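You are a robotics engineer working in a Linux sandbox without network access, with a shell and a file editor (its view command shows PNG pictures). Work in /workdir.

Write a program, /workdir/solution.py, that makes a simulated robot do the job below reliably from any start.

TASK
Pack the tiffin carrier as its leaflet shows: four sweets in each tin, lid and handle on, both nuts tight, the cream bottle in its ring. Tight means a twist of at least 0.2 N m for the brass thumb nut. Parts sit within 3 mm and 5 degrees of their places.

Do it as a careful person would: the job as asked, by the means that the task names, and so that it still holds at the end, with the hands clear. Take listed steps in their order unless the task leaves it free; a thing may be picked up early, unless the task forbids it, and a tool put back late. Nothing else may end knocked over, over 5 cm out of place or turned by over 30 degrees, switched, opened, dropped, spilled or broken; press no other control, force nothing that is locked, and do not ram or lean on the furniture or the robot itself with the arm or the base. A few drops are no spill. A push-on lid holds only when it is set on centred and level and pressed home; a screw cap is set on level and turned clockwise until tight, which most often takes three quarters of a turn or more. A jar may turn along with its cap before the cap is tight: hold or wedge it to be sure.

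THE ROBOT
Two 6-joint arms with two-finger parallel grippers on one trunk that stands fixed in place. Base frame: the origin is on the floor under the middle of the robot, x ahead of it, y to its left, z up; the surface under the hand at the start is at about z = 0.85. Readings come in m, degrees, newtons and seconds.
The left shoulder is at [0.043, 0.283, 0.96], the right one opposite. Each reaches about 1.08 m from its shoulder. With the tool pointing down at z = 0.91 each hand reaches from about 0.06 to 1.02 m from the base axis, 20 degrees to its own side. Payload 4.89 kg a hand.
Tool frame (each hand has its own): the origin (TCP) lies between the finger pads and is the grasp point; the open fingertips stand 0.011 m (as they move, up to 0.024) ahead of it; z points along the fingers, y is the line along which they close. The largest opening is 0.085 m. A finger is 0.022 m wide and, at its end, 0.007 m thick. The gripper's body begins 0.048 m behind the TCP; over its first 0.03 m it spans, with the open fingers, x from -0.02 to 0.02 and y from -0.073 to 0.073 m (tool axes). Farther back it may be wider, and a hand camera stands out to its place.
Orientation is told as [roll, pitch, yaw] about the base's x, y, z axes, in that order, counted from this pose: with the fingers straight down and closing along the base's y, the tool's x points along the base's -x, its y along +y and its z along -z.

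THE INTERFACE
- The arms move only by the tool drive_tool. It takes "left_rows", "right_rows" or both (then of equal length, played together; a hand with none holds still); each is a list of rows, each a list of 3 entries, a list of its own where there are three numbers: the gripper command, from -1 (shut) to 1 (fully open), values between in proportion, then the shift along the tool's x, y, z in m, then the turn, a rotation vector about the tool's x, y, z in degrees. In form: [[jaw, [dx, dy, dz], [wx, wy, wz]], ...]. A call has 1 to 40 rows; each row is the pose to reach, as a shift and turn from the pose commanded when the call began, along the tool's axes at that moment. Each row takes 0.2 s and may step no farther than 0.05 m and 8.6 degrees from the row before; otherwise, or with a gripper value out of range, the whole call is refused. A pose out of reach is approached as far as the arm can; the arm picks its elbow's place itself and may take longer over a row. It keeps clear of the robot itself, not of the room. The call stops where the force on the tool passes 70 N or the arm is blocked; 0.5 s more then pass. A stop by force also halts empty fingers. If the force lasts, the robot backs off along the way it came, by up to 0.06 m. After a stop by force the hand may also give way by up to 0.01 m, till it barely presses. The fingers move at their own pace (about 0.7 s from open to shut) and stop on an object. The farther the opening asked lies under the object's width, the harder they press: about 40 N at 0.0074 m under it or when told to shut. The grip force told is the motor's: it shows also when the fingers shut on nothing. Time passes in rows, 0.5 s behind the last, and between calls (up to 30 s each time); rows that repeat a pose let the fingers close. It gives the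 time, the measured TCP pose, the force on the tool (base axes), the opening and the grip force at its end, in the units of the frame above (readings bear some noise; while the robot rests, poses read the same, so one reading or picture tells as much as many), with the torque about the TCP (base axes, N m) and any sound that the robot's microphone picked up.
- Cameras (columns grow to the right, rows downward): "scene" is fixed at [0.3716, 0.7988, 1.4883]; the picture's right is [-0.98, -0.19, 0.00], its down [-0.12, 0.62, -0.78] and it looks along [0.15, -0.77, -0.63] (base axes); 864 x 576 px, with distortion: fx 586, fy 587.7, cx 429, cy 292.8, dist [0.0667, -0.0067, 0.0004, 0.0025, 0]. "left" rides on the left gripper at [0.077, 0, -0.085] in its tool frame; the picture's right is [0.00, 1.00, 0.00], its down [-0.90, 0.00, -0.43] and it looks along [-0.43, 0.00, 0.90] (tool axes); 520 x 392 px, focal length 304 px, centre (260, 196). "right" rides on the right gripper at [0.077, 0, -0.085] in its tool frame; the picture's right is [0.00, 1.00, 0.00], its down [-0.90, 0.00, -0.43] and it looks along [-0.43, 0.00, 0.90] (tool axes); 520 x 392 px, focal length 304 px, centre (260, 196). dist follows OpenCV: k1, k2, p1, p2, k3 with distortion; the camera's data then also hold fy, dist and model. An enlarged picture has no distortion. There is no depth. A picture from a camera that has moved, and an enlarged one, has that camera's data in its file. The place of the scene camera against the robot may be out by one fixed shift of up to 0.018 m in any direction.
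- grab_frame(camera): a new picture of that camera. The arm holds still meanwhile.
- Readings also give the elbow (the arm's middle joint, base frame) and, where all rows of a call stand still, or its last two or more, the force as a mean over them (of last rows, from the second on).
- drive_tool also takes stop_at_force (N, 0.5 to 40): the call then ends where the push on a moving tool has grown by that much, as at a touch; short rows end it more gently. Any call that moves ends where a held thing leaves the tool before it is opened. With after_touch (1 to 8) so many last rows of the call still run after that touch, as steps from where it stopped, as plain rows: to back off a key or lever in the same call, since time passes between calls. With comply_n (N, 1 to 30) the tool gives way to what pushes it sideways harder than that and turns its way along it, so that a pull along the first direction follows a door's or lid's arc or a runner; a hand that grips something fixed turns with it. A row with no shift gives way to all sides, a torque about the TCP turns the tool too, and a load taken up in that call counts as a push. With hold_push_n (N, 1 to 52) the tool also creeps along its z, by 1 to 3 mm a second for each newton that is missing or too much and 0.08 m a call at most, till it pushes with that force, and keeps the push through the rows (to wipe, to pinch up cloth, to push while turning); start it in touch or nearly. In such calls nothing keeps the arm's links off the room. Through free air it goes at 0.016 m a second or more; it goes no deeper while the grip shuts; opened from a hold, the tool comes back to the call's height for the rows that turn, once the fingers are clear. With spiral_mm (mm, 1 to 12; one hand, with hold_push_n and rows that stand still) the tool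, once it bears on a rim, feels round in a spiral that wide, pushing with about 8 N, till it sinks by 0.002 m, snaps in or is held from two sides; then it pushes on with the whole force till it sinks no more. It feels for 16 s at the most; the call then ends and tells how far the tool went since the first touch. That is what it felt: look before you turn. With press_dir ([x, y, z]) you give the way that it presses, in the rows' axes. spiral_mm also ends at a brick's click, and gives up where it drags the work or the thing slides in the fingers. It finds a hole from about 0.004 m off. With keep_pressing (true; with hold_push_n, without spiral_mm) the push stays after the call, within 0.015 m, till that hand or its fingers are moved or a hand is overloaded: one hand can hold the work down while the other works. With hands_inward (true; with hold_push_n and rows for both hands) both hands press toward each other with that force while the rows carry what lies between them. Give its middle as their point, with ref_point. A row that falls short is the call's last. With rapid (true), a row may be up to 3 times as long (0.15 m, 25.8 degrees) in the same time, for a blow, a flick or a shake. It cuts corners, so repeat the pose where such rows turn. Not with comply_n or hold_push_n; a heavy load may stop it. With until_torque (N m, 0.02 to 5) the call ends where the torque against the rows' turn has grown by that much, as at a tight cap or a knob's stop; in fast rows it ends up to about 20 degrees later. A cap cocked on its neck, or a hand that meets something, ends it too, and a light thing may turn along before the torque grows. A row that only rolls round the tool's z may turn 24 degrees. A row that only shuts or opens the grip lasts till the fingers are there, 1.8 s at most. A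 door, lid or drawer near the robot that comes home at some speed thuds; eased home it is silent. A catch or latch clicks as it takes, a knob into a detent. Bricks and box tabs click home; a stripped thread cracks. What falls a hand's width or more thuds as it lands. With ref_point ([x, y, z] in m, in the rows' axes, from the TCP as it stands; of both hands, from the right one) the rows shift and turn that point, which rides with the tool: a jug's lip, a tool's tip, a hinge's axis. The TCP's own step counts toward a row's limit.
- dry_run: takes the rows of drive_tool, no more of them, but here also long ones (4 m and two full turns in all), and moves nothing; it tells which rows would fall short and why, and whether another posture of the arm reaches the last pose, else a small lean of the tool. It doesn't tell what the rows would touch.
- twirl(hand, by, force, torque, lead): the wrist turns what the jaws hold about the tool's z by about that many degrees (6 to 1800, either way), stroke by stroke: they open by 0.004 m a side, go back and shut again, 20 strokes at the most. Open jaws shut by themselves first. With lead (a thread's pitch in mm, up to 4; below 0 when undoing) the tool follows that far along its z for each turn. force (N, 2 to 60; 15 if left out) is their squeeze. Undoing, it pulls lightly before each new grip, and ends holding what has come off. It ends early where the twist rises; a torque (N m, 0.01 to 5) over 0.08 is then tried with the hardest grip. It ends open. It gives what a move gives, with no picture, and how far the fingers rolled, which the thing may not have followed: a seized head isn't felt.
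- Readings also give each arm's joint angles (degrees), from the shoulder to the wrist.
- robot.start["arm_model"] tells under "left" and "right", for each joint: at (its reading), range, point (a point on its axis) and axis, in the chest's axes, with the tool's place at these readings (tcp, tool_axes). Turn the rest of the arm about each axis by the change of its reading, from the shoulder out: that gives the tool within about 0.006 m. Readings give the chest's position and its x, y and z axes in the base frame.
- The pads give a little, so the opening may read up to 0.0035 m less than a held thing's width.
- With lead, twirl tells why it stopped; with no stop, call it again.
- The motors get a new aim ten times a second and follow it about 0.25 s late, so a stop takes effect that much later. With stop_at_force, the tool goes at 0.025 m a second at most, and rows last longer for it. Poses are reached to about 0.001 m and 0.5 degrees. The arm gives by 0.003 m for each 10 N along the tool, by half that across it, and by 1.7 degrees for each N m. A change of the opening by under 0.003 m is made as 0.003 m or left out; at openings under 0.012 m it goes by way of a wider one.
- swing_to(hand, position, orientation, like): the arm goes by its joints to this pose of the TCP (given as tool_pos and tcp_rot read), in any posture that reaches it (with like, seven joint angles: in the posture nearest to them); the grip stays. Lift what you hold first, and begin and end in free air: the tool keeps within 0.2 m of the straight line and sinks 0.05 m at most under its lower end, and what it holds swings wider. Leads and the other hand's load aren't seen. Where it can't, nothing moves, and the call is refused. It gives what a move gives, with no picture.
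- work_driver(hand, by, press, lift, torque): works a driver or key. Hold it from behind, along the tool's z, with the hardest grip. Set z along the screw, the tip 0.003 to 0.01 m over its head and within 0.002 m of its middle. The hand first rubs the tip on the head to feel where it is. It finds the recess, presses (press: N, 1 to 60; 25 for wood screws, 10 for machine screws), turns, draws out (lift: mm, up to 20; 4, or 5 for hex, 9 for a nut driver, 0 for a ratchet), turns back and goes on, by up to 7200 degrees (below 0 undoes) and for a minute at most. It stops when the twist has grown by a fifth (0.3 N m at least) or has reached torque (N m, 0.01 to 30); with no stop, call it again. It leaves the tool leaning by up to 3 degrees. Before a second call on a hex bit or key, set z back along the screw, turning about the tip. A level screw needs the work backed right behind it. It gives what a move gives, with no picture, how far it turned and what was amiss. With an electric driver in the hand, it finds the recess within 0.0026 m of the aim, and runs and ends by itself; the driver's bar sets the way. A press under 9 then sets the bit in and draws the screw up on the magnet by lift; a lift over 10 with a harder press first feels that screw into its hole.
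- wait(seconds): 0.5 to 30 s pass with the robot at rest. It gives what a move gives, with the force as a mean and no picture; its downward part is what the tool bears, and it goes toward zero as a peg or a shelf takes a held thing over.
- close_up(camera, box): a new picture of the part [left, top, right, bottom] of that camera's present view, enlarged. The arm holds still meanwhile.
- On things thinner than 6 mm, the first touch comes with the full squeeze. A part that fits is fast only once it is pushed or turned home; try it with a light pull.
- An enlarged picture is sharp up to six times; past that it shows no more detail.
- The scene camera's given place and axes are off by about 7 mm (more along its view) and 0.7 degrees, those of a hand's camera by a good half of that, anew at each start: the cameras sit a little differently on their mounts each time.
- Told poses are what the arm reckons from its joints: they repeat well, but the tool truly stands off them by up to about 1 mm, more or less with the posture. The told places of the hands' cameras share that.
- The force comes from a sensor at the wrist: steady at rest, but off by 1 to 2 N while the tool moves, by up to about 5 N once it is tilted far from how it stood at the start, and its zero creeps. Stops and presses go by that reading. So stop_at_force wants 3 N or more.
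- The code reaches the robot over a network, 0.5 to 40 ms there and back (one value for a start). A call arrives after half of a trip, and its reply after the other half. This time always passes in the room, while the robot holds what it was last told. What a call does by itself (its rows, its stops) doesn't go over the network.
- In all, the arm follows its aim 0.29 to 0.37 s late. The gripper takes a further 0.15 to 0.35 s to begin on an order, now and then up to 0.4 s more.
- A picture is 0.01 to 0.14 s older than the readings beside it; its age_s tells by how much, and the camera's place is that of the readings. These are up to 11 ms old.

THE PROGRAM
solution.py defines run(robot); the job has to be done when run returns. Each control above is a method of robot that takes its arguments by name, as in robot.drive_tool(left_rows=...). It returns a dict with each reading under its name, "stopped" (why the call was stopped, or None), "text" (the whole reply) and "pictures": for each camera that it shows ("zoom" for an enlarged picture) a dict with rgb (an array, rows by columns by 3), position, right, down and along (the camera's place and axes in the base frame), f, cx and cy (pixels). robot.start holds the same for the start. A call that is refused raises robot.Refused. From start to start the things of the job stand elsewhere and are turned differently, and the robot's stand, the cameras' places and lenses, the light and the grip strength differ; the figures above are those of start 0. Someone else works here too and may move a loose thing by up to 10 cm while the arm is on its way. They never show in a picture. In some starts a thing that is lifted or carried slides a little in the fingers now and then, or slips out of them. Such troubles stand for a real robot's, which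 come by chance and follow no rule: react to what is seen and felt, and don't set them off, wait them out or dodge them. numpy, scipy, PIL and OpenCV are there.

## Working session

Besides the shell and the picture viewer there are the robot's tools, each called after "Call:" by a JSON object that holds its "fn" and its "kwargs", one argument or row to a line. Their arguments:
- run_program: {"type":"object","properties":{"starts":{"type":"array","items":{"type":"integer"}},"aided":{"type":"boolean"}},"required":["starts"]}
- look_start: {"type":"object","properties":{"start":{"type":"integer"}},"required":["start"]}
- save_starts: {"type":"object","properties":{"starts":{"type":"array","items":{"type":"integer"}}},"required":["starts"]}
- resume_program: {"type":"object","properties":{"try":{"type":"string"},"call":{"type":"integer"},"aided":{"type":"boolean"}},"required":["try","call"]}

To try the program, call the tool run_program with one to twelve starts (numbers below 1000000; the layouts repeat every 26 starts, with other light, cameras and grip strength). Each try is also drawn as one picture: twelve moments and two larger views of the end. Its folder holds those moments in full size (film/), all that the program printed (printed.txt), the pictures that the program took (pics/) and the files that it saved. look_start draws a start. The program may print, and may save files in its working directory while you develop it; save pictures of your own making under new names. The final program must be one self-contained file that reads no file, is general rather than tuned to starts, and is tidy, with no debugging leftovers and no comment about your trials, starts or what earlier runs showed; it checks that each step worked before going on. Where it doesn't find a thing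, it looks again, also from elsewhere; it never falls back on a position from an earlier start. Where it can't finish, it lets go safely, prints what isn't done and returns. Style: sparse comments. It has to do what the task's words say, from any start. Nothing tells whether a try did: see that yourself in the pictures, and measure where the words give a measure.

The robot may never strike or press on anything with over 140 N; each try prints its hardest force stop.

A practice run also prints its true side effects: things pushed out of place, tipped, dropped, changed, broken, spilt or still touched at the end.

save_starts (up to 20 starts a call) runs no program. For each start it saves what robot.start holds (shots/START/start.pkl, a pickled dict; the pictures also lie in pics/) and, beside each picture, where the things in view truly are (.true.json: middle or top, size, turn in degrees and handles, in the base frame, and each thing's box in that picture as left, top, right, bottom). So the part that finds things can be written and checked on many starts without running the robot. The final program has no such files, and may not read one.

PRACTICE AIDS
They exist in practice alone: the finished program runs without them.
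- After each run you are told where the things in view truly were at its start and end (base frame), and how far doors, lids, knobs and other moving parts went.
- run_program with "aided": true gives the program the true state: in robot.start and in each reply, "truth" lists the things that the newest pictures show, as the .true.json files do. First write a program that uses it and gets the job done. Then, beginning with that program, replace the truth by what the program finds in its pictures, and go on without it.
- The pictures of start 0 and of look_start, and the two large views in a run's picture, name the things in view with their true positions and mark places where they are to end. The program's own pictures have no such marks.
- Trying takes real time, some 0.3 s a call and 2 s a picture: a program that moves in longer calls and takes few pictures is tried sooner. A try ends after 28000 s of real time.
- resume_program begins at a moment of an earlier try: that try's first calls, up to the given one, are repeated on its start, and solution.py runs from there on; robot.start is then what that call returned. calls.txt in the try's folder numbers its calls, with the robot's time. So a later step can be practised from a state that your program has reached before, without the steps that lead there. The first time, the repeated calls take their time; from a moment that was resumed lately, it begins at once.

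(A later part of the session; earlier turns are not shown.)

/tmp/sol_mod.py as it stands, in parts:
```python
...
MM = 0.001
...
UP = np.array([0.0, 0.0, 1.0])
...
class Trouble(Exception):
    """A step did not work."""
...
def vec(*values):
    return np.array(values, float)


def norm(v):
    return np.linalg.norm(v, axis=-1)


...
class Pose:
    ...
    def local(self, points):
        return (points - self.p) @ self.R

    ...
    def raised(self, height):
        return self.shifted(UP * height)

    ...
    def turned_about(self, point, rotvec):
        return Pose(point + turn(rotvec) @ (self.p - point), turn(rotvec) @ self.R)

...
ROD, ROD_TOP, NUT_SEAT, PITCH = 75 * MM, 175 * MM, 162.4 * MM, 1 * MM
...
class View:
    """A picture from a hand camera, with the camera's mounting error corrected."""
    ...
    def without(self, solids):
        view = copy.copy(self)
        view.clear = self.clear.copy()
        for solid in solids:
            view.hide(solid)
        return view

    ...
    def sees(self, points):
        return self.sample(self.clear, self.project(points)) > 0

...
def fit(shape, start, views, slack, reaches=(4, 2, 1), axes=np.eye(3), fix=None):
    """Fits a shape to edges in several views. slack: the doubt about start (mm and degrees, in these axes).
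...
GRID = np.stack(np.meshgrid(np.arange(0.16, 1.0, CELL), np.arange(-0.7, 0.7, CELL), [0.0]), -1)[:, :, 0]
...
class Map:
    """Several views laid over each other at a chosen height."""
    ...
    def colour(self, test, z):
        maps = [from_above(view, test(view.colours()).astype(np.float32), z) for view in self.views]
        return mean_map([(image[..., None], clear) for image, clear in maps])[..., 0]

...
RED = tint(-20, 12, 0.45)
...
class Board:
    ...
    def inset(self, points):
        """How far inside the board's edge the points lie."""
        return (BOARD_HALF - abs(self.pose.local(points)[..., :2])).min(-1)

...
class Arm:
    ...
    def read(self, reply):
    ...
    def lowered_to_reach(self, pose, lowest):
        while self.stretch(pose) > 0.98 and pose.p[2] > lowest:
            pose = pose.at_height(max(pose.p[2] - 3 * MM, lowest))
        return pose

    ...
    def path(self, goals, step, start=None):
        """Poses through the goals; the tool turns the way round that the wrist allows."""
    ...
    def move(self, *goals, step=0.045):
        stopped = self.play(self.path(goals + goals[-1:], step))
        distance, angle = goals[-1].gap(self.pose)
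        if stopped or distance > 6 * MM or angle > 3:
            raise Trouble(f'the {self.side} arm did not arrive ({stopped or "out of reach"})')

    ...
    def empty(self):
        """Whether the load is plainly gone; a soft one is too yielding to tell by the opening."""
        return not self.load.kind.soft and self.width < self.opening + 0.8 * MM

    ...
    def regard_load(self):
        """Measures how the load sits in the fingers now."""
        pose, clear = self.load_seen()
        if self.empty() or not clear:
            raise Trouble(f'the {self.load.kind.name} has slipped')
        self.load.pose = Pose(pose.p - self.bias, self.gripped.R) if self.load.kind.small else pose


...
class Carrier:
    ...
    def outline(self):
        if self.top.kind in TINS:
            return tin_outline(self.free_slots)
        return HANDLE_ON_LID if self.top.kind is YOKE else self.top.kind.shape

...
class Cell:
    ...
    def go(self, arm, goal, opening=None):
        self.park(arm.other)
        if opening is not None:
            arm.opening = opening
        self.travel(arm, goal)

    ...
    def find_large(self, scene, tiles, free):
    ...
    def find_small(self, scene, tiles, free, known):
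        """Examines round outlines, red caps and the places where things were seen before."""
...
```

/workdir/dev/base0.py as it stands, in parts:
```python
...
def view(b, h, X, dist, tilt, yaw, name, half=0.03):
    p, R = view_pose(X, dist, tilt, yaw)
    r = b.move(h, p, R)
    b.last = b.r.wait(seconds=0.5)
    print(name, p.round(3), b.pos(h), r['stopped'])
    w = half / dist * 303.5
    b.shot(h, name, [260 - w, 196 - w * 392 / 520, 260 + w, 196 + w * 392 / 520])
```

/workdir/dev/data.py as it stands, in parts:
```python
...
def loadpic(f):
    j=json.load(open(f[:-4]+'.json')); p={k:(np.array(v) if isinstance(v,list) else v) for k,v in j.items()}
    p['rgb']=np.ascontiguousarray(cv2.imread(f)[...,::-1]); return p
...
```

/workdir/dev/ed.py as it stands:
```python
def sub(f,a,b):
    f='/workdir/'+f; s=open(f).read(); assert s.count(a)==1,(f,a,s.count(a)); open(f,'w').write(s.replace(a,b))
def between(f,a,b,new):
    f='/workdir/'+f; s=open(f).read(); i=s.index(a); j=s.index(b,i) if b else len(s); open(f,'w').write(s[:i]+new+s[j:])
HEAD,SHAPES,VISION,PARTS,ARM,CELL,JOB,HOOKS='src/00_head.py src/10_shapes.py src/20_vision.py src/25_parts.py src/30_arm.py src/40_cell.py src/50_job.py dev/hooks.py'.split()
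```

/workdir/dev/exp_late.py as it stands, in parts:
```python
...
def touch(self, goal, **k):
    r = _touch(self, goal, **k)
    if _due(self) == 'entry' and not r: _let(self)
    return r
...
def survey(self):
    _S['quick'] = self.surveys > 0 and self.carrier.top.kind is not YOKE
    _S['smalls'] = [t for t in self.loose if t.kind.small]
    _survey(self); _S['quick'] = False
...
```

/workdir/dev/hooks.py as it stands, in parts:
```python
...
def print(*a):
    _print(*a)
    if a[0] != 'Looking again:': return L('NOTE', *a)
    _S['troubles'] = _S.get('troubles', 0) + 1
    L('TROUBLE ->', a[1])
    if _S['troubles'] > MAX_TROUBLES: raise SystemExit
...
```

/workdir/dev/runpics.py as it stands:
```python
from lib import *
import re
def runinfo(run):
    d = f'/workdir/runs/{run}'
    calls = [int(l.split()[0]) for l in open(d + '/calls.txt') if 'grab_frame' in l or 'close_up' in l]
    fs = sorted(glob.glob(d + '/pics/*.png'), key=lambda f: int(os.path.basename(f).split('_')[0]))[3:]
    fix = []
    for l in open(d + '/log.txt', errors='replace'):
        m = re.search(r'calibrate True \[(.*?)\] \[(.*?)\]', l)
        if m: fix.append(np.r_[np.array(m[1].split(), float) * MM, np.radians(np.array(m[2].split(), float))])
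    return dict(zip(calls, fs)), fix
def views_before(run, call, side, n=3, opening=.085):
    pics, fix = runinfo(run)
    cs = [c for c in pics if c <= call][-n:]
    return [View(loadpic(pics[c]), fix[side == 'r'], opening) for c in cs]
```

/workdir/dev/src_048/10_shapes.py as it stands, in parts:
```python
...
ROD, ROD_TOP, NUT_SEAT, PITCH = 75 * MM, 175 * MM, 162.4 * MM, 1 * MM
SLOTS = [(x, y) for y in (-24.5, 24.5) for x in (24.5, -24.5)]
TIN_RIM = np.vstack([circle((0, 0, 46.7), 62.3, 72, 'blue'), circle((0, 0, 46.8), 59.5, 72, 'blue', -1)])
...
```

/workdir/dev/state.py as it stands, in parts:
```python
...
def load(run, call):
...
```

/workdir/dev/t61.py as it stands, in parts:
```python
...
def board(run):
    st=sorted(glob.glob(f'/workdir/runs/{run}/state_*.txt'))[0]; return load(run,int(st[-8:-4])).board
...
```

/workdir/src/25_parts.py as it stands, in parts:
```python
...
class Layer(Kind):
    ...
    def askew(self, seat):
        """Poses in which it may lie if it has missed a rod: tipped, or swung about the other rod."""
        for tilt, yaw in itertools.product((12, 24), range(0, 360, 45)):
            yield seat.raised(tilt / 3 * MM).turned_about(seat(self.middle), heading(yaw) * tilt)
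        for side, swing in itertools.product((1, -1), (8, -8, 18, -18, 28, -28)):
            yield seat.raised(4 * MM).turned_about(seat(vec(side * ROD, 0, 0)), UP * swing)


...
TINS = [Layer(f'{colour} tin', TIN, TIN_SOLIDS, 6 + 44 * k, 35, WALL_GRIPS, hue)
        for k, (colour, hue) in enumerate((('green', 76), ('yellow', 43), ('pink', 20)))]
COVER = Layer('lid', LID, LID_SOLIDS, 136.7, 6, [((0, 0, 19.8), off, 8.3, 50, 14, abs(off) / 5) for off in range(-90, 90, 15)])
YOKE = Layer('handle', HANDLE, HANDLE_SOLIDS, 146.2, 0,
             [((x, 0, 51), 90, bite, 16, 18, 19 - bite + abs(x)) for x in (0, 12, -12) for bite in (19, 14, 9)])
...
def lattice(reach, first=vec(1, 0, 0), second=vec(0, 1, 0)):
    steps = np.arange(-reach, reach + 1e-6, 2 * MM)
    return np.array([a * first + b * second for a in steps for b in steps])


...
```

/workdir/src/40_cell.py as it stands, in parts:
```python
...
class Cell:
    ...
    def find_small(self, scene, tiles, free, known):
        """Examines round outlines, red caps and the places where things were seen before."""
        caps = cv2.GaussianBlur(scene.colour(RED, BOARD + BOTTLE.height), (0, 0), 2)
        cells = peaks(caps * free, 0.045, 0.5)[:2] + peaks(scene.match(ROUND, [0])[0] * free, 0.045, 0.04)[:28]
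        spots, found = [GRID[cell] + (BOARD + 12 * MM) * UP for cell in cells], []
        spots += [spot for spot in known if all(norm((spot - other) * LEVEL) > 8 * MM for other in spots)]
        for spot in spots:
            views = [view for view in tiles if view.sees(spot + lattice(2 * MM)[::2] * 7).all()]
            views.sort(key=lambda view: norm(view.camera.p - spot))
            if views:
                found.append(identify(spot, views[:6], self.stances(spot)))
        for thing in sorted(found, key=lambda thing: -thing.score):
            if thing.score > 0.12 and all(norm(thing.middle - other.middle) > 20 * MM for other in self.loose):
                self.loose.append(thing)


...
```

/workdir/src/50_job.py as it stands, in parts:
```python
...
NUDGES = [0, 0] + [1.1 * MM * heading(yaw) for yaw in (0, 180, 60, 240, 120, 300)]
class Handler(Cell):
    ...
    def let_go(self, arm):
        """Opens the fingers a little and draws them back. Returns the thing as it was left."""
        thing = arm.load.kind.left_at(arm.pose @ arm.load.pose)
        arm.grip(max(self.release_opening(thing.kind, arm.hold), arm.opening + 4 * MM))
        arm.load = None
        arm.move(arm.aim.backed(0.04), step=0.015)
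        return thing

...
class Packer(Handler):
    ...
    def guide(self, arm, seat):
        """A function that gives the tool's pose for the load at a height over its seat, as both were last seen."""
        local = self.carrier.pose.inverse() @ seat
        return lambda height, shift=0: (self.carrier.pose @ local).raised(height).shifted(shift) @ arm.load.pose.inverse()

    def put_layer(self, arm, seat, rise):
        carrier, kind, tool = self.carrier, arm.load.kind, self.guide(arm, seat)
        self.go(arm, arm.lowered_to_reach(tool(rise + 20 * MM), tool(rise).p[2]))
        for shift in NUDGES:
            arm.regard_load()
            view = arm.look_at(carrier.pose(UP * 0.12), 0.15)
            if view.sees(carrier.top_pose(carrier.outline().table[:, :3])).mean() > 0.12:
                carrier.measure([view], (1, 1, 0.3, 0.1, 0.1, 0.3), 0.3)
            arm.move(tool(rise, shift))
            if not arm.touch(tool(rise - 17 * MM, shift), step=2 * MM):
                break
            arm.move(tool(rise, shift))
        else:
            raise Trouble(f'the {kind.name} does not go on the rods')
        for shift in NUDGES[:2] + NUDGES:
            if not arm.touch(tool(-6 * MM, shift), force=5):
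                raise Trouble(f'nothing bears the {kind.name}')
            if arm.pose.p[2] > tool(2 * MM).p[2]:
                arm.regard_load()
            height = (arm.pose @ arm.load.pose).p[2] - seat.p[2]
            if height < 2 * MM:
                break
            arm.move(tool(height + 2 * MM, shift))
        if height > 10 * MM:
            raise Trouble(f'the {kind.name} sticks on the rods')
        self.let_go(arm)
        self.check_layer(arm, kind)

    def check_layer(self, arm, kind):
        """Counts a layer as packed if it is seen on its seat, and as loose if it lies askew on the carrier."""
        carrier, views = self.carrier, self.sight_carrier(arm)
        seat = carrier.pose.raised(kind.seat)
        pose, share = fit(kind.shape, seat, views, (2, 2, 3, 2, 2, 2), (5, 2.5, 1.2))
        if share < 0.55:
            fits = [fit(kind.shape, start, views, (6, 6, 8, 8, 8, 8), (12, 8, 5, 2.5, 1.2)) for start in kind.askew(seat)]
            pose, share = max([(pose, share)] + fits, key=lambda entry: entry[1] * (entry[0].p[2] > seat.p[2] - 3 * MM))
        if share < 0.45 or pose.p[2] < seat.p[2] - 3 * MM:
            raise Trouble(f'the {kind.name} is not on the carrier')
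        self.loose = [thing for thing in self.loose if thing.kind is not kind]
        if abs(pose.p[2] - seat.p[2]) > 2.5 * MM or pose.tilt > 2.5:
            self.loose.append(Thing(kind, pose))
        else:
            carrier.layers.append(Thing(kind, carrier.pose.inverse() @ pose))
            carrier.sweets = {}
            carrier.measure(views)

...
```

```bash
cd /workdir; for s in 296 298 300 304; do echo "#### $s"; grep -a "DROP\|check_layer\|TROUBLE\|LOST\|Trace\|set_aside\|seek.*\(nut\|lean \[.*[1-9]\)\|thumb nut.*score 0.[3-9]" runs/050_start$s/log.txt | grep -av "dropped\|find_small\|load_seen\|close_in" | awk '{ if ($0 ~ /check_layer/) { if ($1==last) next; last=$1 } print }' | cut -c1-150; done
```

```text
#### 296
[141 108] seek left green tin (691.8 335.7 857.9 t0.1 y73.6) hold [633. 353. 909.] yaw 74 lean [0. 0. 0.] cpu 1.7
[149 127] DROP above green tin (615.7 -21.3 1027.2 t0.4 y-89.7)
[177 180]  fit check_layer (615.2 -19.5 864.3 t0.2 y90.1) moved [0.2 0.8 0.3] 0.2 share 0.95
[190 196] seek left yellow tin (619.6 154.8 857.9 t0.1 y0.0) hold [620. 216. 909.] yaw 0 lean [0. 0. 0.] cpu 1.5
[201 214] DROP entry yellow tin (616.1 -20.9 989.3 t0.2 y-90.2)
[228 263]  fit check_layer (618.6 -19.8 908.9 t1.5 y90.1) moved [2.5 0.9 0.9] 1.5 share 0.93
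[245 276] seek right pink tin (415.7 -338.5 858.0 t0.1 y107.3) hold [ 357. -357.  909.] yaw -73 lean [ 0. -0.  0.] cpu 1.1
[253 294] DROP above pink tin (616.7 -19.7 1025.5 t0.4 y-89.8)
[278 340]  fit check_layer (617.9 -20.7 952.4 t1.0 y89.9) moved [ 1.6 -0.6  0.4] 1.0 share 0.93
[295 352] seek left lid (429.8 379.8 858.9 t8.9 y99.5) hold [430. 385. 891.] yaw 9 lean [-9.  0.  0.] cpu 0.7
[306 370] DROP entry lid (617.3 -20.8 1017.7 t0.2 y90.2)
[334 413]  fit check_layer (616.6 -19.9 995.3 t1.3 y90.2) moved [0.1 1.  0.6] 1.3 share 0.70
[347 425] seek right handle (434.4 -129.2 858.3 t0.2 y90.1) hold [ 434. -141.  914.] yaw 90 lean [ 0. -0.  0.] cpu 1.3
[355 439] DROP above handle (616.0 -21.2 1060.6 t3.5 y90.2)
[382 487]  fit check_layer (616.4 -20.5 1004.4 t1.7 y90.2) moved [-0.   0.3  0.2] 1.8 share 0.92
[395 503]  identify inspect thumb nut (506.7 -192.4 868.2 t0.1 y-0.0) score 0.61 
[395 503] seek right thumb nut (506.7 -192.4 868.2 t0.1 y-0.0) hold [ 507. -192.  885.] yaw 10 lean [0. 0. 0.] cpu 2.2
[404 517] DROP above thumb nut (615.6 -95.5 1092.6 t0.3 y45.0)
[502 573]  guess check_nuts thumb nut (616.8 -96.2 1035.6 t0.2 y89.8) moved [ 0.7 -0.2  5.3] score 0.53 
#### 298
[144 110] seek left green tin (616.3 366.0 858.0 t0.1 y75.9) hold [675. 351. 909.] yaw -104 lean [-0. -0.  0.] cpu 1.0
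[153 127] DROP above green tin (566.1 -21.0 1025.5 t0.4 y90.0)
[182 183]  fit check_layer (564.6 -19.9 864.9 t0.2 y89.6) moved [-1.1  0.4  0.9] 0.4 share 0.94
[195 200] seek left yellow tin (570.2 154.9 858.1 t0.1 y-0.1) hold [570. 216. 909.] yaw -0 lean [-0. -0.  0.] cpu 1.2
[206 218] DROP entry yellow tin (568.0 -20.1 989.3 t0.1 y-90.1)
[233 268]  fit check_layer (568.1 -20.3 909.0 t1.0 y89.5) moved [ 0.7 -0.   1. ] 1.0 share 0.93
[253 281] seek right pink tin (393.4 -389.3 858.5 t0.2 y75.2) hold [ 452. -405.  909.] yaw -105 lean [-0.  0.  0.] cpu 1.2
[263 303] DROP above pink tin (565.6 -20.3 1025.6 t0.1 y-90.2)
[291 351]  fit check_layer (565.1 -20.2 953.6 t1.6 y89.7) moved [-1.3  0.   1.6] 1.6 share 0.92
[309 363] seek left lid (377.3 336.2 858.6 t0.4 y83.0) hold [377. 336. 891.] yaw -7 lean [-0. -0.  0.] cpu 0.8
[321 381] DROP entry lid (567.1 -20.5 1017.7 t0.4 y89.6)
[350 426]  fit check_layer (565.4 -20.4 996.5 t1.3 y89.2) moved [-2.   0.1  1.8] 2.3 share 0.73
[367 438] seek right handle (373.9 -112.8 854.4 t3.1 y47.4) hold [ 373. -115.  910.] yaw 47 lean [ 3. -1.  0.] cpu 0.6
[376 452] DROP above handle (566.5 -19.3 1059.5 t1.3 y90.2)
[405 502]  fit check_layer (567.4 -21.1 1005.4 t1.0 y89.7) moved [ 0.  -1.3  1.2] 1.0 share 0.81
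[421 520]  identify inspect thumb nut (422.3 -243.4 868.1 t0.1 y0.0) score 0.64 
[423 520] seek right thumb nut (422.3 -243.4 868.1 t0.1 y0.0) hold [ 422. -243.  885.] yaw 10 lean [0. 0. 0.] cpu 2.7
[433 534] DROP above thumb nut (565.5 -95.0 1093.1 t0.2 y44.5)
[533 590]  guess check_nuts thumb nut (566.9 -95.3 1035.3 t0.2 y89.0) moved [ 2.1 -0.   4.9] score 0.47 
#### 300
[139 110] seek left green tin (684.6 467.1 858.1 t0.1 y154.3) hold [658. 412. 909.] yaw -26 lean [-0. -0.  0.] cpu 1.1
[151 129] DROP entry green tin (665.6 80.1 989.6 t0.1 y-89.8)
[178 186]  fit check_layer (666.0 78.6 864.0 t0.1 y89.8) moved [ 1.1 -1.8  0. ] 0.2 share 0.96
[190 197] seek left yellow tin (669.8 255.3 857.8 t0.1 y-0.1) hold [670. 316. 909.] yaw -0 lean [-0. -0.  0.] cpu 0.8
[198 211] DROP above yellow tin (665.1 79.5 1025.5 t0.4 y-89.8)
[227 264]  fit check_layer (664.8 79.5 908.1 t0.1 y89.8) moved [-0.9 -0.3  0.1] 0.3 share 0.96
[243 281] seek right pink tin (490.8 -244.1 858.7 t0.3 y95.4) hold [ 430. -250.  910.] yaw 95 lean [0. 0. 0.] cpu 1.8
[245 286] TROUBLE -> the pink tin is no longer there
[279 341] seek right pink tin (513.2 -223.6 858.0 t0.1 y95.3) hold [ 453. -229.  909.] yaw 95 lean [0. 0. 0.] cpu 1.6
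[290 361] DROP entry pink tin (667.3 79.0 989.3 t0.2 y90.1)
[316 412]  fit check_layer (666.6 79.1 951.9 t0.1 y89.9) moved [-0.7 -0.5 -0.1] 0.1 share 0.92
[329 424] seek left lid (469.7 478.3 858.6 t0.4 y115.3) hold [470. 478. 891.] yaw 25 lean [-0. -0.  0.] cpu 0.7
[338 439] DROP above lid (665.3 79.0 1054.9 t0.5 y90.0)
[367 484]  fit check_layer (666.5 80.9 994.4 t0.2 y89.7) moved [ 0.5  1.2 -0.3] 0.2 share 0.74
[384 495] seek left handle (484.6 -29.7 858.0 t0.2 y89.9) hold [484. -30. 914.] yaw -90 lean [-0. -0.  0.] cpu 0.9
[432 544] TROUBLE -> the handle does not go on the rods
[437 555] set_aside (658.6 309.9 857.9 t0.2 y150.1) cpu 0.2
[468 601] seek left handle (659.9 311.3 857.9 t0.0 y151.2) hold [660. 311. 914.] yaw -29 lean [0. 0. 0.] cpu 0.5
[479 618] DROP entry handle (665.5 79.8 1024.2 t0.0 y90.0)
[506 668]  fit check_layer (665.8 80.8 1003.8 t0.7 y89.8) moved [-0.5  1.8 -0.4] 3.4 share 0.87
[518 680]  identify inspect thumb nut (499.6 331.3 867.8 t0.1 y-0.0) score 0.64 
[518 680] seek left thumb nut (499.6 331.3 867.8 t0.1 y-0.0) hold [500. 331. 885.] yaw -30 lean [0. 0. 0.] cpu 1.9
[527 695] DROP above thumb nut (669.2 2.9 1093.1 t0.2 y-12.1)
[628 758] LOST thumb nut
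#### 304
[144 108] seek left green tin (628.7 276.6 858.1 t0.2 y83.8) hold [568. 283. 909.] yaw -96 lean [-0. -0.  0.] cpu 2.9
[156 129] DROP entry green tin (568.6 -119.8 988.8 t0.2 y89.2)
[185 185]  fit check_layer (568.5 -121.4 864.6 t0.2 y89.0) moved [-0.2 -1.7  0.6] 0.3 share 0.95
[197 196] seek right yellow tin (576.8 53.8 859.2 t0.1 y-0.9) hold [578. 115. 910.] yaw -1 lean [-0.  0.  0.] cpu 1.7
[199 199] TROUBLE -> the yellow tin is no longer there
[234 256] seek right yellow tin (565.7 137.5 859.1 t0.1 y0.3) hold [566.  77. 910.] yaw 0 lean [-0.  0.  0.] cpu 1.4
[242 270] DROP above yellow tin (569.8 -122.1 1025.2 t0.2 y89.6)
[271 323]  fit check_layer (568.7 -123.2 908.8 t2.1 y90.4) moved [-0.4 -2.5  0.8] 2.1 share 0.16
[283 336] seek right yellow tin (566.1 -128.9 914.8 t22.4 y90.4) hold [ 631. -111.  957.] yaw 89 lean [-22.   5.   0.] cpu 5.2
[294 361] set_aside (560.0 100.5 858.3 t0.3 y30.0) cpu 0.2
[307 374] seek right yellow tin (559.8 100.1 859.2 t0.1 y30.0) hold [590.  47. 910.] yaw 30 lean [-0.  0.  0.] cpu 1.5
[313 384] TROUBLE -> the right arm did not arrive (stopped in row 5 (right hand): the held thing left the tool; the commanded pose is now the measured
[348 442] seek right yellow tin (561.7 97.9 858.6 t0.1 y30.3) hold [592.  45. 910.] yaw 30 lean [-0. -0.  0.] cpu 1.8
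[383 489]  fit check_layer (569.0 -121.1 908.6 t0.1 y90.0) moved [ 0.1 -0.3  0.6] 0.2 share 0.95
[400 501] seek right pink tin (407.9 -433.8 858.9 t0.2 y89.1) hold [ 347. -433.  910.] yaw -91 lean [-0. -0.  0.] cpu 1.0
[413 525] DROP entry pink tin (568.5 -120.8 989.6 t0.2 y-90.7)
[442 577]  fit check_layer (569.7 -120.8 952.7 t0.1 y89.4) moved [ 1.4 -0.2  0.7] 0.2 share 0.92
[460 594] seek left lid (420.3 244.5 858.5 t0.5 y98.7) hold [420. 245. 891.] yaw 9 lean [-0. -0.  0.] cpu 1.4
[468 608] DROP above lid (566.9 -121.0 1054.7 t0.4 y89.7)
[497 651]  fit check_layer (567.8 -121.6 994.9 t0.3 y89.4) moved [-0.2 -1.2  0.2] 0.4 share 0.76
[514 662] seek right handle (402.2 -233.6 858.1 t0.4 y67.1) hold [ 402. -233.  914.] yaw 67 lean [-0. -0.  0.] cpu 0.7
[525 679] DROP entry handle (568.6 -120.7 1023.4 t0.1 y89.9)
[555 728]  fit check_layer (569.1 -120.7 1004.0 t1.2 y96.0) moved [ 0.5  0.5 -0.2] 1.9 share 0.35
[573 743]  identify inspect thumb nut (356.9 -25.9 868.2 t0.0 y-0.0) score 0.66 
[581 743] seek right thumb nut (356.9 -25.9 868.2 t0.0 y-0.0) hold [357. -26. 885.] yaw 90 lean [0. 0. 0.] cpu 8.1
[590 763] TROUBLE -> the right arm did not arrive (stopped in row 10 (right hand): the held thing left the tool; the commanded pose is now the measure
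[703 831]  identify inspect thumb nut (411.1 -110.9 870.8 t45.6 y-10.6) score 0.49 
[709 831] seek right thumb nut (411.1 -110.9 870.8 t45.6 y-10.6) hold [ 410. -112.  887.] yaw 27 lean [ 2. -4.  0.] cpu 3.2
[722 856] set_aside (460.4 -50.3 872.0 t0.1 y74.9) cpu 0.3
[734 871]  identify inspect thumb nut (459.7 -57.0 868.1 t179.7 y0.0) score 0.59 
[738 871] seek right thumb nut (459.7 -57.0 868.1 t179.7 y0.0) hold [456. -48. 885.] yaw 110 lean [-42. -15.   0.] cpu 5.8
[750 905] set_aside (440.1 -0.2 874.9 t94.1 y-1.2) cpu 4.8
[773 928]  identify inspect thumb nut (337.9 115.1 860.9 t11.8 y-0.4) score 0.54 
[775 928] seek left thumb nut (337.9 115.1 860.9 t11.8 y-0.4) hold [333. 115. 880.] yaw 0 lean [  0. -15.   0.] cpu 8.6
[788 953] set_aside (440.3 -209.8 867.7 t0.2 y-74.8) cpu 0.2
[803 970]  identify inspect thumb nut (441.4 -210.5 868.2 t0.1 y0.0) score 0.63 
[803 970] seek right thumb nut (441.4 -210.5 868.2 t0.1 y0.0) hold [ 441. -211.  885.] yaw 10 lean [0. 0. 0.] cpu 1.9
[813 984] DROP above thumb nut (575.9 -197.4 1093.2 t0.1 y-9.3)
[931 1056]  identify inspect thumb nut (444.9 -1.0 871.2 t85.2 y-2.5) score 0.48 
[933 1056] seek left thumb nut (444.9 -1.0 871.2 t85.2 y-2.5) hold [445.   7. 886.] yaw -93 lean [-45.   2.   0.] cpu 2.4
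[947 1084] set_aside (439.9 -209.7 872.3 t5.1 y-60.0) cpu 1.8
[962 1102]  identify inspect thumb nut (439.4 -211.1 868.0 t0.1 y-0.0) score 0.63 
[962 1102] seek right thumb nut (439.4 -211.1 868.0 t0.1 y-0.0) hold [ 439. -211.  885.] yaw 10 lean [0. 0. 0.] cpu 2.2
[972 1116] DROP above thumb nut (574.3 -196.5 1093.5 t0.2 y-9.2)
[1074 1179] LOST thumb nut
```

```bash
cd /workdir; python3 - <<'E'
import glob,cv2,numpy as np
ims=[cv2.imread(f) for s in (300,304) for f in glob.glob(f'runs/050_start{s}/ov_*lost*.jpg')]
cv2.imwrite('pics/m1.png',cv2.resize(np.vstack(ims),None,fx=1.5,fy=1.5))
E
grep -a "^\[555 " runs/050_start304/log.txt | cut -c1-140 | sort -k17 | awk '{print}' | tail -34 | awk '$NF>0.5'; grep -a "^\[10[0-9][0-9] " runs/050_start304/log.txt | grep -av "dry " | cut -c1-170 | tail -22
```

```text
[555 728]  fit check_layer (568.7 -120.1 1004.4 t0.7 y89.5) moved [-3.5 -2.6 -4.3] 14.1 share 0.87
[555 728] === STEP thumb nut
[555 728]  fit check_layer (565.9 -120.1 1004.6 t2.4 y91.1) moved [ 2.5  1.1 -4.2] 11.5 share 0.57
[555 728]  fit measure (568.6 -120.3 1004.4 t0.5 y89.4) moved [-0.1 -0.2 -0. ] 0.1 share 0.72
[555 728]  fit check_layer (568.7 -120.1 1004.4 t0.6 y89.5) moved [ 0.2 -4.1 -4.3] 14.4 share 0.87
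[555 728]  fit check_layer (568.7 -120.1 1004.4 t0.5 y89.5) moved [ 3.8 -2.6 -4.3] 14.8 share 0.88
[1067 1141]  identify find_small golden yolk sweet (580.0 -464.2 871.0 t0.1 y0.0) score 0.55 
[1067 1141]  identify find_small thumb nut (665.4 -258.7 867.3 t179.0 y0.0) score 0.40 
[1067 1141]  identify find_small golden yolk sweet (583.6 -266.1 870.4 t0.1 y-0.0) score 0.28 
[1067 1141]  identify find_small flower dumpling (698.3 -224.2 866.0 t82.7 y-16.6) score 0.36 
[1067 1141]  identify find_small golden yolk sweet (702.1 -625.7 866.0 t88.4 y14.1) score 0.16 
[1067 1141]  identify find_small coconut pudding (288.3 390.3 860.0 t0.0 y-0.0) score 0.19 
[1067 1141]  identify find_small golden yolk sweet (643.0 -627.7 866.7 t84.4 y0.4) score 0.18 
[1067 1141] survey coc 58 58 56 51 | gol 55 46 45 28 | flo 58 55 46 36/83 | thu 40/179 | cre 72 cpu 31.4
[1074 1179]  fit measure (568.4 -120.1 1005.2 t0.3 y89.4) moved [-0.1  0.4  0.5] 0.4 share 0.69
[1074 1179]  fit measure (568.4 -120.1 1005.2 t0.3 y89.4) moved [-0.  0.  0.] 0.0 share 0.69
[1074 1179]  fit measure (574.9 -120.6 1004.1 t0.5 y89.3) moved [-0.6 -0.2 -0.6] 0.5 share 0.28
[1074 1179]  fit measure (568.6 -119.7 1004.7 t0.3 y89.4) moved [-3.3 -5.3  0.1] 0.3 share 0.63
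[1074 1179]  fit measure (568.4 -119.9 1005.1 t0.4 y89.3) moved [ 3.4 -5.5  0.4] 0.4 share 0.65
[1074 1179]  fit measure (564.2 -120.9 1003.6 t1.9 y89.2) moved [ 2.7 -0.4 -1.1] 1.7 share 0.31
[1074 1179]  fit measure (568.0 -121.7 1005.7 t0.8 y89.8) moved [3.1 4.9 1.1] 1.0 share 0.56
[1074 1179]  fit measure (568.2 -121.7 1005.5 t0.7 y89.8) moved [-3.8  4.8  0.8] 1.0 share 0.56
[1074 1179]  fit measure (567.4 -121.4 858.0 t0.0 y95.5) moved [ 0.2  0.3 -0. ] 0.2 share 0.47
[1074 1179]  guess check_nuts thumb nut (560.2 -47.1 1026.0 t0.1 y95.5) moved [ 0.  -0.4 -4.4] score 0.00 
[1074 1179]  guess check_nuts thumb nut (574.5 -195.9 1036.7 t0.2 y95.5) moved [0.  0.2 6.3] score 0.00 
[1074 1179] LOST thumb nut
[1080 1185] exit
[1080 1185] END
```

View /workdir/pics/m1.png

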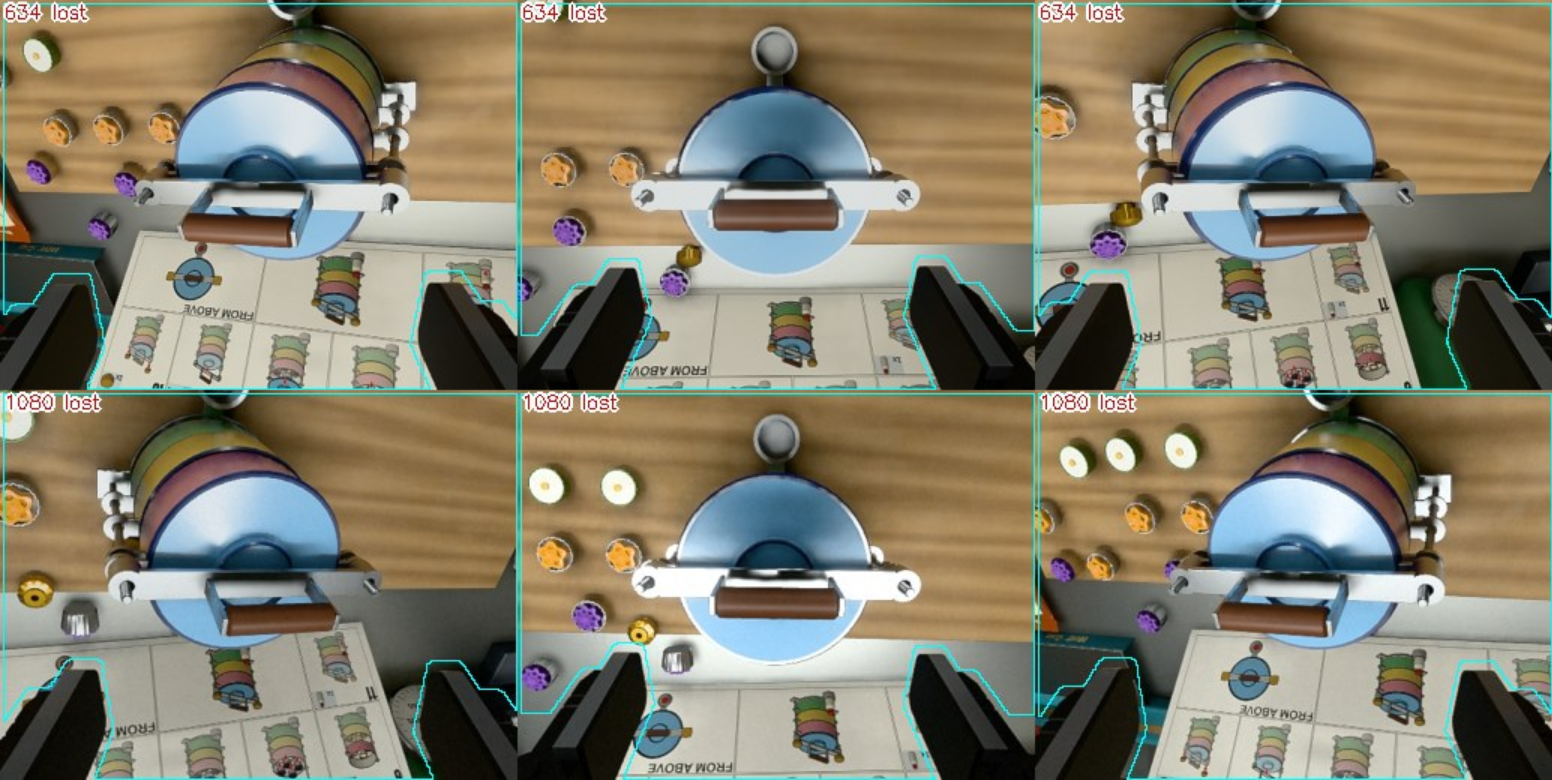

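```bash
cd /workdir/dev; python3 - <<'E'
from ed import *
sub(JOB, '''    def put_layer(self, arm, seat, rise):
        carrier, kind, tool = self.carrier, arm.load.kind, self.guide(arm, seat)
        self.go(arm, arm.lowered_to_reach(tool(rise + 20 * MM), tool(rise).p[2]))
        for shift in NUDGES:
''', '''    def put_layer(self, arm, seat, rise):
        kind, tool = arm.load.kind, self.guide(arm, seat)
        self.go(arm, arm.lowered_to_reach(tool(rise + 20 * MM), tool(rise).p[2]))
        try:
            self.thread_on(arm, tool, rise)
            self.slide_down(arm, tool)
        except Trouble:
            if not arm.empty():
                raise
            arm.load = None  # it has slipped, and may have run down the rods by itself
        else:
            self.let_go(arm)
        self.check_layer(arm, kind)

    def thread_on(self, arm, tool, rise):
        carrier = self.carrier
        for shift in NUDGES:
''')
between(JOB, '''            if not arm.touch(tool(rise - 17 * MM, shift), step=2 * MM):''', '''    def check_layer(''', '''            if not arm.touch(tool(rise - 17 * MM, shift), step=2 * MM):
                return
            arm.move(tool(rise, shift))
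        raise Trouble(f'the {arm.load.kind.name} does not go on the rods')

    @staticmethod
    def slide_down(arm, tool):
        for shift in NUDGES[:2] + NUDGES:
            if not arm.touch(tool(-6 * MM, shift), force=5):
                raise Trouble(f'nothing bears the {arm.load.kind.name}')
            if arm.pose.p[2] > tool(2 * MM).p[2]:
                arm.regard_load()
            height = arm.pose.p[2] - tool(0).p[2]
            if height < 2 * MM:
                return
            arm.move(tool(height + 2 * MM, shift))
        if height > 10 * MM:
            raise Trouble(f'the {arm.load.kind.name} sticks on the rods')

''')
sub(JOB, '''        if abs(pose.p[2] - seat.p[2]) > 2.5 * MM or pose.tilt > 2.5:
''', '''        if abs(pose.p[2] - seat.p[2]) > 2.5 * MM or pose.tilt > 2.5 or norm(pose(EYELETS) - seat(EYELETS)).max() > 7 * MM:
''')
sub(SHAPES, '''SLOTS = [(x, y)''', '''EYELETS = np.array([[ROD, 0, 0], [-ROD, 0, 0]])
SLOTS = [(x, y)''')
sub(PARTS, '''        for side, swing in itertools.product((1, -1), (8, -8, 18, -18, 28, -28)):
            yield seat.raised(4 * MM).turned_about(seat(vec(side * ROD, 0, 0)), UP * swing)
''', '''        for eyelet, swing in itertools.product(seat(EYELETS), (8, -8, 18, -18, 28, -28)):
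            yield seat.raised(4 * MM).turned_about(eyelet, UP * swing)
''')
sub(CELL, '''        caps = cv2.GaussianBlur(scene.colour(RED''', '''        stack = [self.carrier.pose(layer.body) for layer in self.carrier.layers[1:]]
        scene = Map([view.without(stack) for view in scene.views])
        caps = cv2.GaussianBlur(scene.colour(RED''')
sub(CELL, '''            views = [view for view in tiles if view.sees(spot + lattice(2 * MM)[::2] * 7).all()]
            views.sort(key=lambda view: norm(view.camera.p - spot))
''', '''            views = [view.without(stack) for view in tiles if view.sees(spot + lattice(2 * MM)[::2] * 7).all()]
            views = sorted((view for view in views if view.sees(spot)), key=lambda view: norm(view.camera.p - spot))
''')
E
sed -n '/def put_layer/,/def put_sweet/p' ../src/50_job.py; cat state.py
cd ..; python3 - <<'E'
import glob,re,numpy as np
e=[]
for f in glob.glob('runs/0[34]*/log.txt'):
    if '049' in f: continue
    for l in open(f,errors='replace'):
        m=re.search(r'fit check_layer .* t([\d.]+) y.*moved \[(.*?)\] (\S+) share (\S+)',l)
        if m and float(m[4])>0.45: e.append(np.linalg.norm(np.array(m[2].split(),float))+75*np.radians(float(m[3])))
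print(np.percentile(e,[50,95,99,100]))
E
```

```text
    def put_layer(self, arm, seat, rise):
        kind, tool = arm.load.kind, self.guide(arm, seat)
        self.go(arm, arm.lowered_to_reach(tool(rise + 20 * MM), tool(rise).p[2]))
        try:
            self.thread_on(arm, tool, rise)
            self.slide_down(arm, tool)
        except Trouble:
            if not arm.empty():
                raise
            arm.load = None  # it has slipped, and may have run down the rods by itself
        else:
            self.let_go(arm)
        self.check_layer(arm, kind)

    def thread_on(self, arm, tool, rise):
        carrier = self.carrier
        for shift in NUDGES:
            arm.regard_load()
            view = arm.look_at(carrier.pose(UP * 0.12), 0.15)
            if view.sees(carrier.top_pose(carrier.outline().table[:, :3])).mean() > 0.12:
                carrier.measure([view], (1, 1, 0.3, 0.1, 0.1, 0.3), 0.3)
            arm.move(tool(rise, shift))
            if not arm.touch(tool(rise - 17 * MM, shift), step=2 * MM):
                return
            arm.move(tool(rise, shift))
        raise Trouble(f'the {arm.load.kind.name} does not go on the rods')

    @staticmethod
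    def slide_down(arm, tool):
        for shift in NUDGES[:2] + NUDGES:
            if not arm.touch(tool(-6 * MM, shift), force=5):
                raise Trouble(f'nothing bears the {arm.load.kind.name}')
            if arm.pose.p[2] > tool(2 * MM).p[2]:
                arm.regard_load()
            height = arm.pose.p[2] - tool(0).p[2]
            if height < 2 * MM:
                return
            arm.move(tool(height + 2 * MM, shift))
        if height > 10 * MM:
            raise Trouble(f'the {arm.load.kind.name} sticks on the rods')

    def check_layer(self, arm, kind):
        """Counts a layer as packed if it is seen on its seat, and as loose if it lies askew on the carrier."""
        carrier, views = self.carrier, self.sight_carrier(arm)
        seat = carrier.pose.raised(kind.seat)
        pose, share = fit(kind.shape, seat, views, (2, 2, 3, 2, 2, 2), (5, 2.5, 1.2))
        if share < 0.55:
            fits = [fit(kind.shape, start, views, (6, 6, 8, 8, 8, 8), (12, 8, 5, 2.5, 1.2)) for start in kind.askew(seat)]
            pose, share = max([(pose, share)] + fits, key=lambda entry: entry[1] * (entry[0].p[2] > seat.p[2] - 3 * MM))
        if share < 0.45 or pose.p[2] < seat.p[2] - 3 * MM:
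            raise Trouble(f'the {kind.name} is not on the carrier')
        self.loose = [thing for thing in self.loose if thing.kind is not kind]
        if abs(pose.p[2] - seat.p[2]) > 2.5 * MM or pose.tilt > 2.5 or norm(pose(EYELETS) - seat(EYELETS)).max() > 7 * MM:
            self.loose.append(Thing(kind, pose))
        else:
            carrier.layers.append(Thing(kind, carrier.pose.inverse() @ pose))
            carrier.sweets = {}
            carrier.measure(views)

    def put_sweet(self, arm, seat, rise):
"""load(run, call): the Packer as it was at that step"""
from lib import *
import base64, zlib
KINDS = {k.name: k for k in SMALL + TINS + [COVER, YOKE, BASE]}; KINDS['toppled'] = TOPPLED
class Fake:
    Refused = KeyError
    def dry_run(s, **k): return {'text': ''}
def load(run, call):
    def rich(o):
        t = o[0]
        if t == 'K': return KINDS[o[1]]
        if t == 'R': return Fake()
        if t == 'C': return collections.Counter()
        if t == 'O':
            x = object.__new__(getattr(S, o[1])); x.__dict__.update(rich(o[2])); return x
        if t == 'D': return {k: rich(v) for k, v in o[1]}
        if t == 'L': return [rich(v) for v in o[1]]
        if t == 'A': return np.array(o[1])
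        return o[1]
    p = rich(pickle.loads(zlib.decompress(base64.b64decode(open(f'/workdir/runs/{run}/state_{call:04d}.txt').read()))))
    p.arms[0].other, p.arms[1].other = p.arms[::-1]; p.cramped = []
    return p
def show(p):
    for t in p.loose: print(t.kind.name, (t.pose.p * 1e3).round(), 'tilt %.0f score %.2f' % (t.pose.tilt, t.score), 'CARRIED' * int(p.carrier.carries(t)))
    print(p.carrier.pose.p, p.carrier.pose.yaw, p.carrier.free_slots)
if __name__ == '__main__': show(load(sys.argv[1], int(sys.argv[2])))
[1.11706064 2.02683151 2.53512128 2.68181196]
```

```bash
cd /workdir/dev; export OMP_NUM_THREADS=1 OPENBLAS_NUM_THREADS=1; python3 - <<'E'
from ed import *
sub(JOB,"self.slide_down(arm, tool)","self.slide_down(arm, tool, seat)")
sub(JOB,"def slide_down(arm, tool):","def slide_down(arm, tool, seat):")
sub(JOB,"height = arm.pose.p[2] - tool(0).p[2]","height = (arm.pose @ arm.load.pose).p[2] - seat.p[2]")
E
cat > t71.py <<'E'
from runpics import *
from state import load
def side_of(pic, p, run):
    return None
def survey_views(run, end):
    pics, fix = runinfo(run)
    cs=[c for c in pics if c<=end][-80:]
    views,tiles=[],[]
    for c in cs:
        f=pics[c]
        if 'zoom' not in f: k=int('right' in os.path.basename(f)); views.append(View(loadpic(f),fix[k],.085))
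        else: tiles.append(View(loadpic(f),fix[k],.085))
    return views,tiles
for run,end in (('050_start300',None),('050_start304',None)):
    log=open(f'/workdir/runs/{run}/log.txt',errors='replace').read()
    end=int(re.findall(r'\[(\d+) \d+\] survey',log)[-1])
    st=max(int(os.path.basename(f)[6:10]) for f in glob.glob(f'/workdir/runs/{run}/state_*') if int(os.path.basename(f)[6:10])<end)
    p=load(run,st); views,tiles=survey_views(run,end); print(run,len(views),len(tiles), re.findall(r'\] survey.*',log)[-1])
    scene=Map(views); p.loose=[]; t=time.process_time()
    free = (p.board.inset(GRID) > -0.12) & (abs(p.board.pose.local(GRID)[..., 0]) < 0.245)
    p.find_large(scene,tiles,free); p.find_small(scene,tiles,free,[])
    print(time.process_time()-t, p.carrier.pose.yaw)
    for t in p.loose: print(t.kind.name,(t.pose.p*1e3).round(),'tilt %.0f score %.2f'%(t.pose.tilt,t.score))
E
python3 t71.py
```

```text
050_start300 8 72 ] survey coc 67/27 64/20 60 57 | gol 52 47 46 35 22/89 20/22 | flo 56 54 47 40 | thu 61 | cre 74 31/84 cpu 28.7
24.047619711 92.82426738182619
cream bottle [451.  97. 894.] tilt 0 score 0.74
coconut pudding [432. -67. 864.] tilt 27 score 0.67
coconut pudding [ 622. -332.  862.] tilt 20 score 0.64
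thumb nut [444.  27. 868.] tilt 0 score 0.62
coconut pudding [ 601. -183.  868.] tilt 0 score 0.60
coconut pudding [ 531. -118.  867.] tilt 0 score 0.57
flower dumpling [ 745. -131.  871.] tilt 0 score 0.56
thumb nut [782. -15. 863.] tilt 45 score 0.54
flower dumpling [ 730. -249.  871.] tilt 0 score 0.54
golden yolk sweet [ 681. -197.  871.] tilt 0 score 0.52
golden yolk sweet [ 681. -132.  870.] tilt 0 score 0.48
flower dumpling [808. -31. 863.] tilt 0 score 0.47
golden yolk sweet [ 617. -256.  870.] tilt 0 score 0.47
golden yolk sweet [681. -65. 871.] tilt 0 score 0.43
flower dumpling [ 814. -202.  863.] tilt 0 score 0.41
cream bottle [833. 214. 867.] tilt 84 score 0.31
golden yolk sweet [ 742. -424.  866.] tilt 89 score 0.22
golden yolk sweet [457. 460. 874.] tilt 22 score 0.20
golden yolk sweet [ 708. -420.  866.] tilt 86 score 0.19
golden yolk sweet [ 708. -392.  866.] tilt 85 score 0.17
cream bottle [834.  90. 868.] tilt 84 score 0.15
golden yolk sweet [ 836. -342.  868.] tilt 44 score 0.14
golden yolk sweet [ 748. -362.  866.] tilt 88 score 0.14
050_start304 8 72 ] survey coc 58 58 56 51 | gol 55 46 45 28 | flo 58 55 46 36/83 | thu 40/179 | cre 72 cpu 31.4
32.066190427 96.4071313458327
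cream bottle [ 352. -108.  895.] tilt 0 score 0.71
coconut pudding [ 520. -266.  867.] tilt 0 score 0.65
flower dumpling [ 644. -466.  870.] tilt 0 score 0.58
coconut pudding [ 522. -390.  867.] tilt 0 score 0.58
coconut pudding [ 553. -518.  868.] tilt 0 score 0.57
coconut pudding [ 519. -332.  867.] tilt 0 score 0.56
flower dumpling [ 646. -308.  871.] tilt 0 score 0.55
golden yolk sweet [ 580. -464.  871.] tilt 0 score 0.55
thumb nut [ 665. -259.  867.] tilt 179 score 0.55
thumb nut [ 625. -184.  872.] tilt 86 score 0.51
golden yolk sweet [ 583. -266.  870.] tilt 0 score 0.50
golden yolk sweet [ 640. -409.  871.] tilt 0 score 0.46
flower dumpling [ 718. -376.  863.] tilt 0 score 0.46
golden yolk sweet [ 582. -332.  871.] tilt 0 score 0.45
flower dumpling [ 698. -224.  866.] tilt 83 score 0.36
cream bottle [740. -92. 867.] tilt 82 score 0.26
coconut pudding [288. 390. 860.] tilt 0 score 0.19
golden yolk sweet [ 643. -628.  867.] tilt 84 score 0.18
golden yolk sweet [ 702. -626.  866.] tilt 88 score 0.16
golden yolk sweet [ 358. -141.  871.] tilt 0 score 0.15
coconut pudding [288. 360. 860.] tilt 0 score 0.15
golden yolk sweet [ 702. -551.  865.] tilt 88 score 0.14
golden yolk sweet [360. -72. 863.] tilt 0 score 0.14
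```

```bash
cd /workdir/dev; export OMP_NUM_THREADS=1 OPENBLAS_NUM_THREADS=1; cat > t72.py <<'E'
from runpics import *
from state import load
for run in ('047_start261','047_start263','047_start270','047_start279','047_start283','047_start285'):
    log=open(f'/workdir/runs/{run}/log.txt',errors='replace').read()
    pics,fix=runinfo(run)
    for m in re.finditer(r'\[(\d+) \d+\] === STEP (green tin|yellow tin|pink tin|lid|handle)\n(?:.*dry.*\n)*\[(\d+) \d+\]  fit measure',log):
        p=load(run,int(m[1])); kind=next(k for k in TINS+[COVER,YOKE] if k.name==m[2]); end=int(m[3])
        best=None
        for k in (0,1):
            views=[View(loadpic(pics[c]),fix[k],.085) for c in [c for c in pics if c<=end][-3:]]
            s=fit(p.carrier.outline(),p.carrier.top_pose,views,(3,3,1,.3,.3,2),(5,2.5,1.2))[1]
            if not best or s>best[0]: best=s,views
        views=best[1]; seat=p.carrier.pose.raised(kind.seat)
        pose, share = fit(kind.shape, seat, views, (2, 2, 3, 2, 2, 2), (5, 2.5, 1.2))
        fits = [fit(kind.shape, start, views, (6, 6, 8, 8, 8, 8), (12, 8, 5, 2.5, 1.2)) for start in kind.askew(seat)]
        q,s = max([(pose, share)] + fits, key=lambda entry: entry[1] * (entry[0].p[2] > seat.p[2] - 3 * MM))
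        print(run,m[2],'top %.2f | first %.2f dz %.1f | wide %.2f dz %.1f'%(best[0],share,(pose.p-seat.p)[2]*1e3,s,(q.p-seat.p)[2]*1e3))
E
python3 t72.py
```

```text
047_start261 green tin top 0.91 | first 0.08 dz 0.3 | wide 0.11 dz 7.8
047_start261 yellow tin top 0.90 | first 0.12 dz 0.7 | wide 0.14 dz -2.3
047_start261 pink tin top 0.93 | first 0.15 dz -0.1 | wide 0.17 dz 14.8
047_start261 lid top 0.90 | first 0.43 dz -3.5 | wide 0.37 dz -3.0
047_start261 handle top 0.69 | first 0.22 dz 1.1 | wide 0.26 dz 4.2
047_start263 green tin top 0.88 | first 0.09 dz -1.5 | wide 0.12 dz -1.8
047_start263 yellow tin top 0.89 | first 0.12 dz 0.8 | wide 0.16 dz 1.9
047_start263 pink tin top 0.95 | first 0.13 dz -0.9 | wide 0.18 dz 11.7
047_start263 lid top 0.84 | first 0.45 dz -3.6 | wide 0.30 dz -2.2
047_start263 handle top 0.73 | first 0.20 dz 0.1 | wide 0.25 dz 2.6
047_start270 green tin top 0.94 | first 0.09 dz -1.0 | wide 0.13 dz -2.3
047_start270 yellow tin top 0.88 | first 0.13 dz -1.5 | wide 0.16 dz 10.8
047_start270 pink tin top 0.92 | first 0.15 dz -0.5 | wide 0.16 dz 13.0
047_start270 lid top 0.86 | first 0.47 dz -4.7 | wide 0.31 dz 3.9
047_start270 handle top 0.71 | first 0.20 dz 1.0 | wide 0.26 dz 2.4
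047_start279 green tin top 0.92 | first 0.10 dz -0.2 | wide 0.13 dz 1.6
047_start279 yellow tin top 0.91 | first 0.12 dz 0.2 | wide 0.14 dz 9.8
047_start279 pink tin top 0.93 | first 0.14 dz -1.3 | wide 0.22 dz 17.8
047_start279 lid top 0.90 | first 0.46 dz -4.4 | wide 0.29 dz -1.4
047_start279 handle top 0.77 | first 0.24 dz 1.3 | wide 0.25 dz 10.2
047_start283 green tin top 0.86 | first 0.09 dz -0.9 | wide 0.13 dz -1.2
047_start283 yellow tin top 0.88 | first 0.11 dz -0.3 | wide 0.14 dz 9.2
047_start283 pink tin top 0.94 | first 0.15 dz -1.7 | wide 0.15 dz 2.5
047_start283 lid top 0.87 | first 0.42 dz -3.3 | wide 0.29 dz 1.9
047_start283 handle top 0.77 | first 0.20 dz 0.3 | wide 0.25 dz 2.7
047_start285 green tin top 0.88 | first 0.08 dz -0.0 | wide 0.11 dz 1.9
047_start285 yellow tin top 0.84 | first 0.11 dz 0.9 | wide 0.13 dz -1.8
047_start285 pink tin top 0.93 | first 0.13 dz -0.2 | wide 0.16 dz 1.1
047_start285 lid top 0.88 | first 0.42 dz -4.2 | wide 0.28 dz -2.0
047_start285 handle top 0.67 | first 0.15 dz 1.5 | wide 0.22 dz 10.4
```

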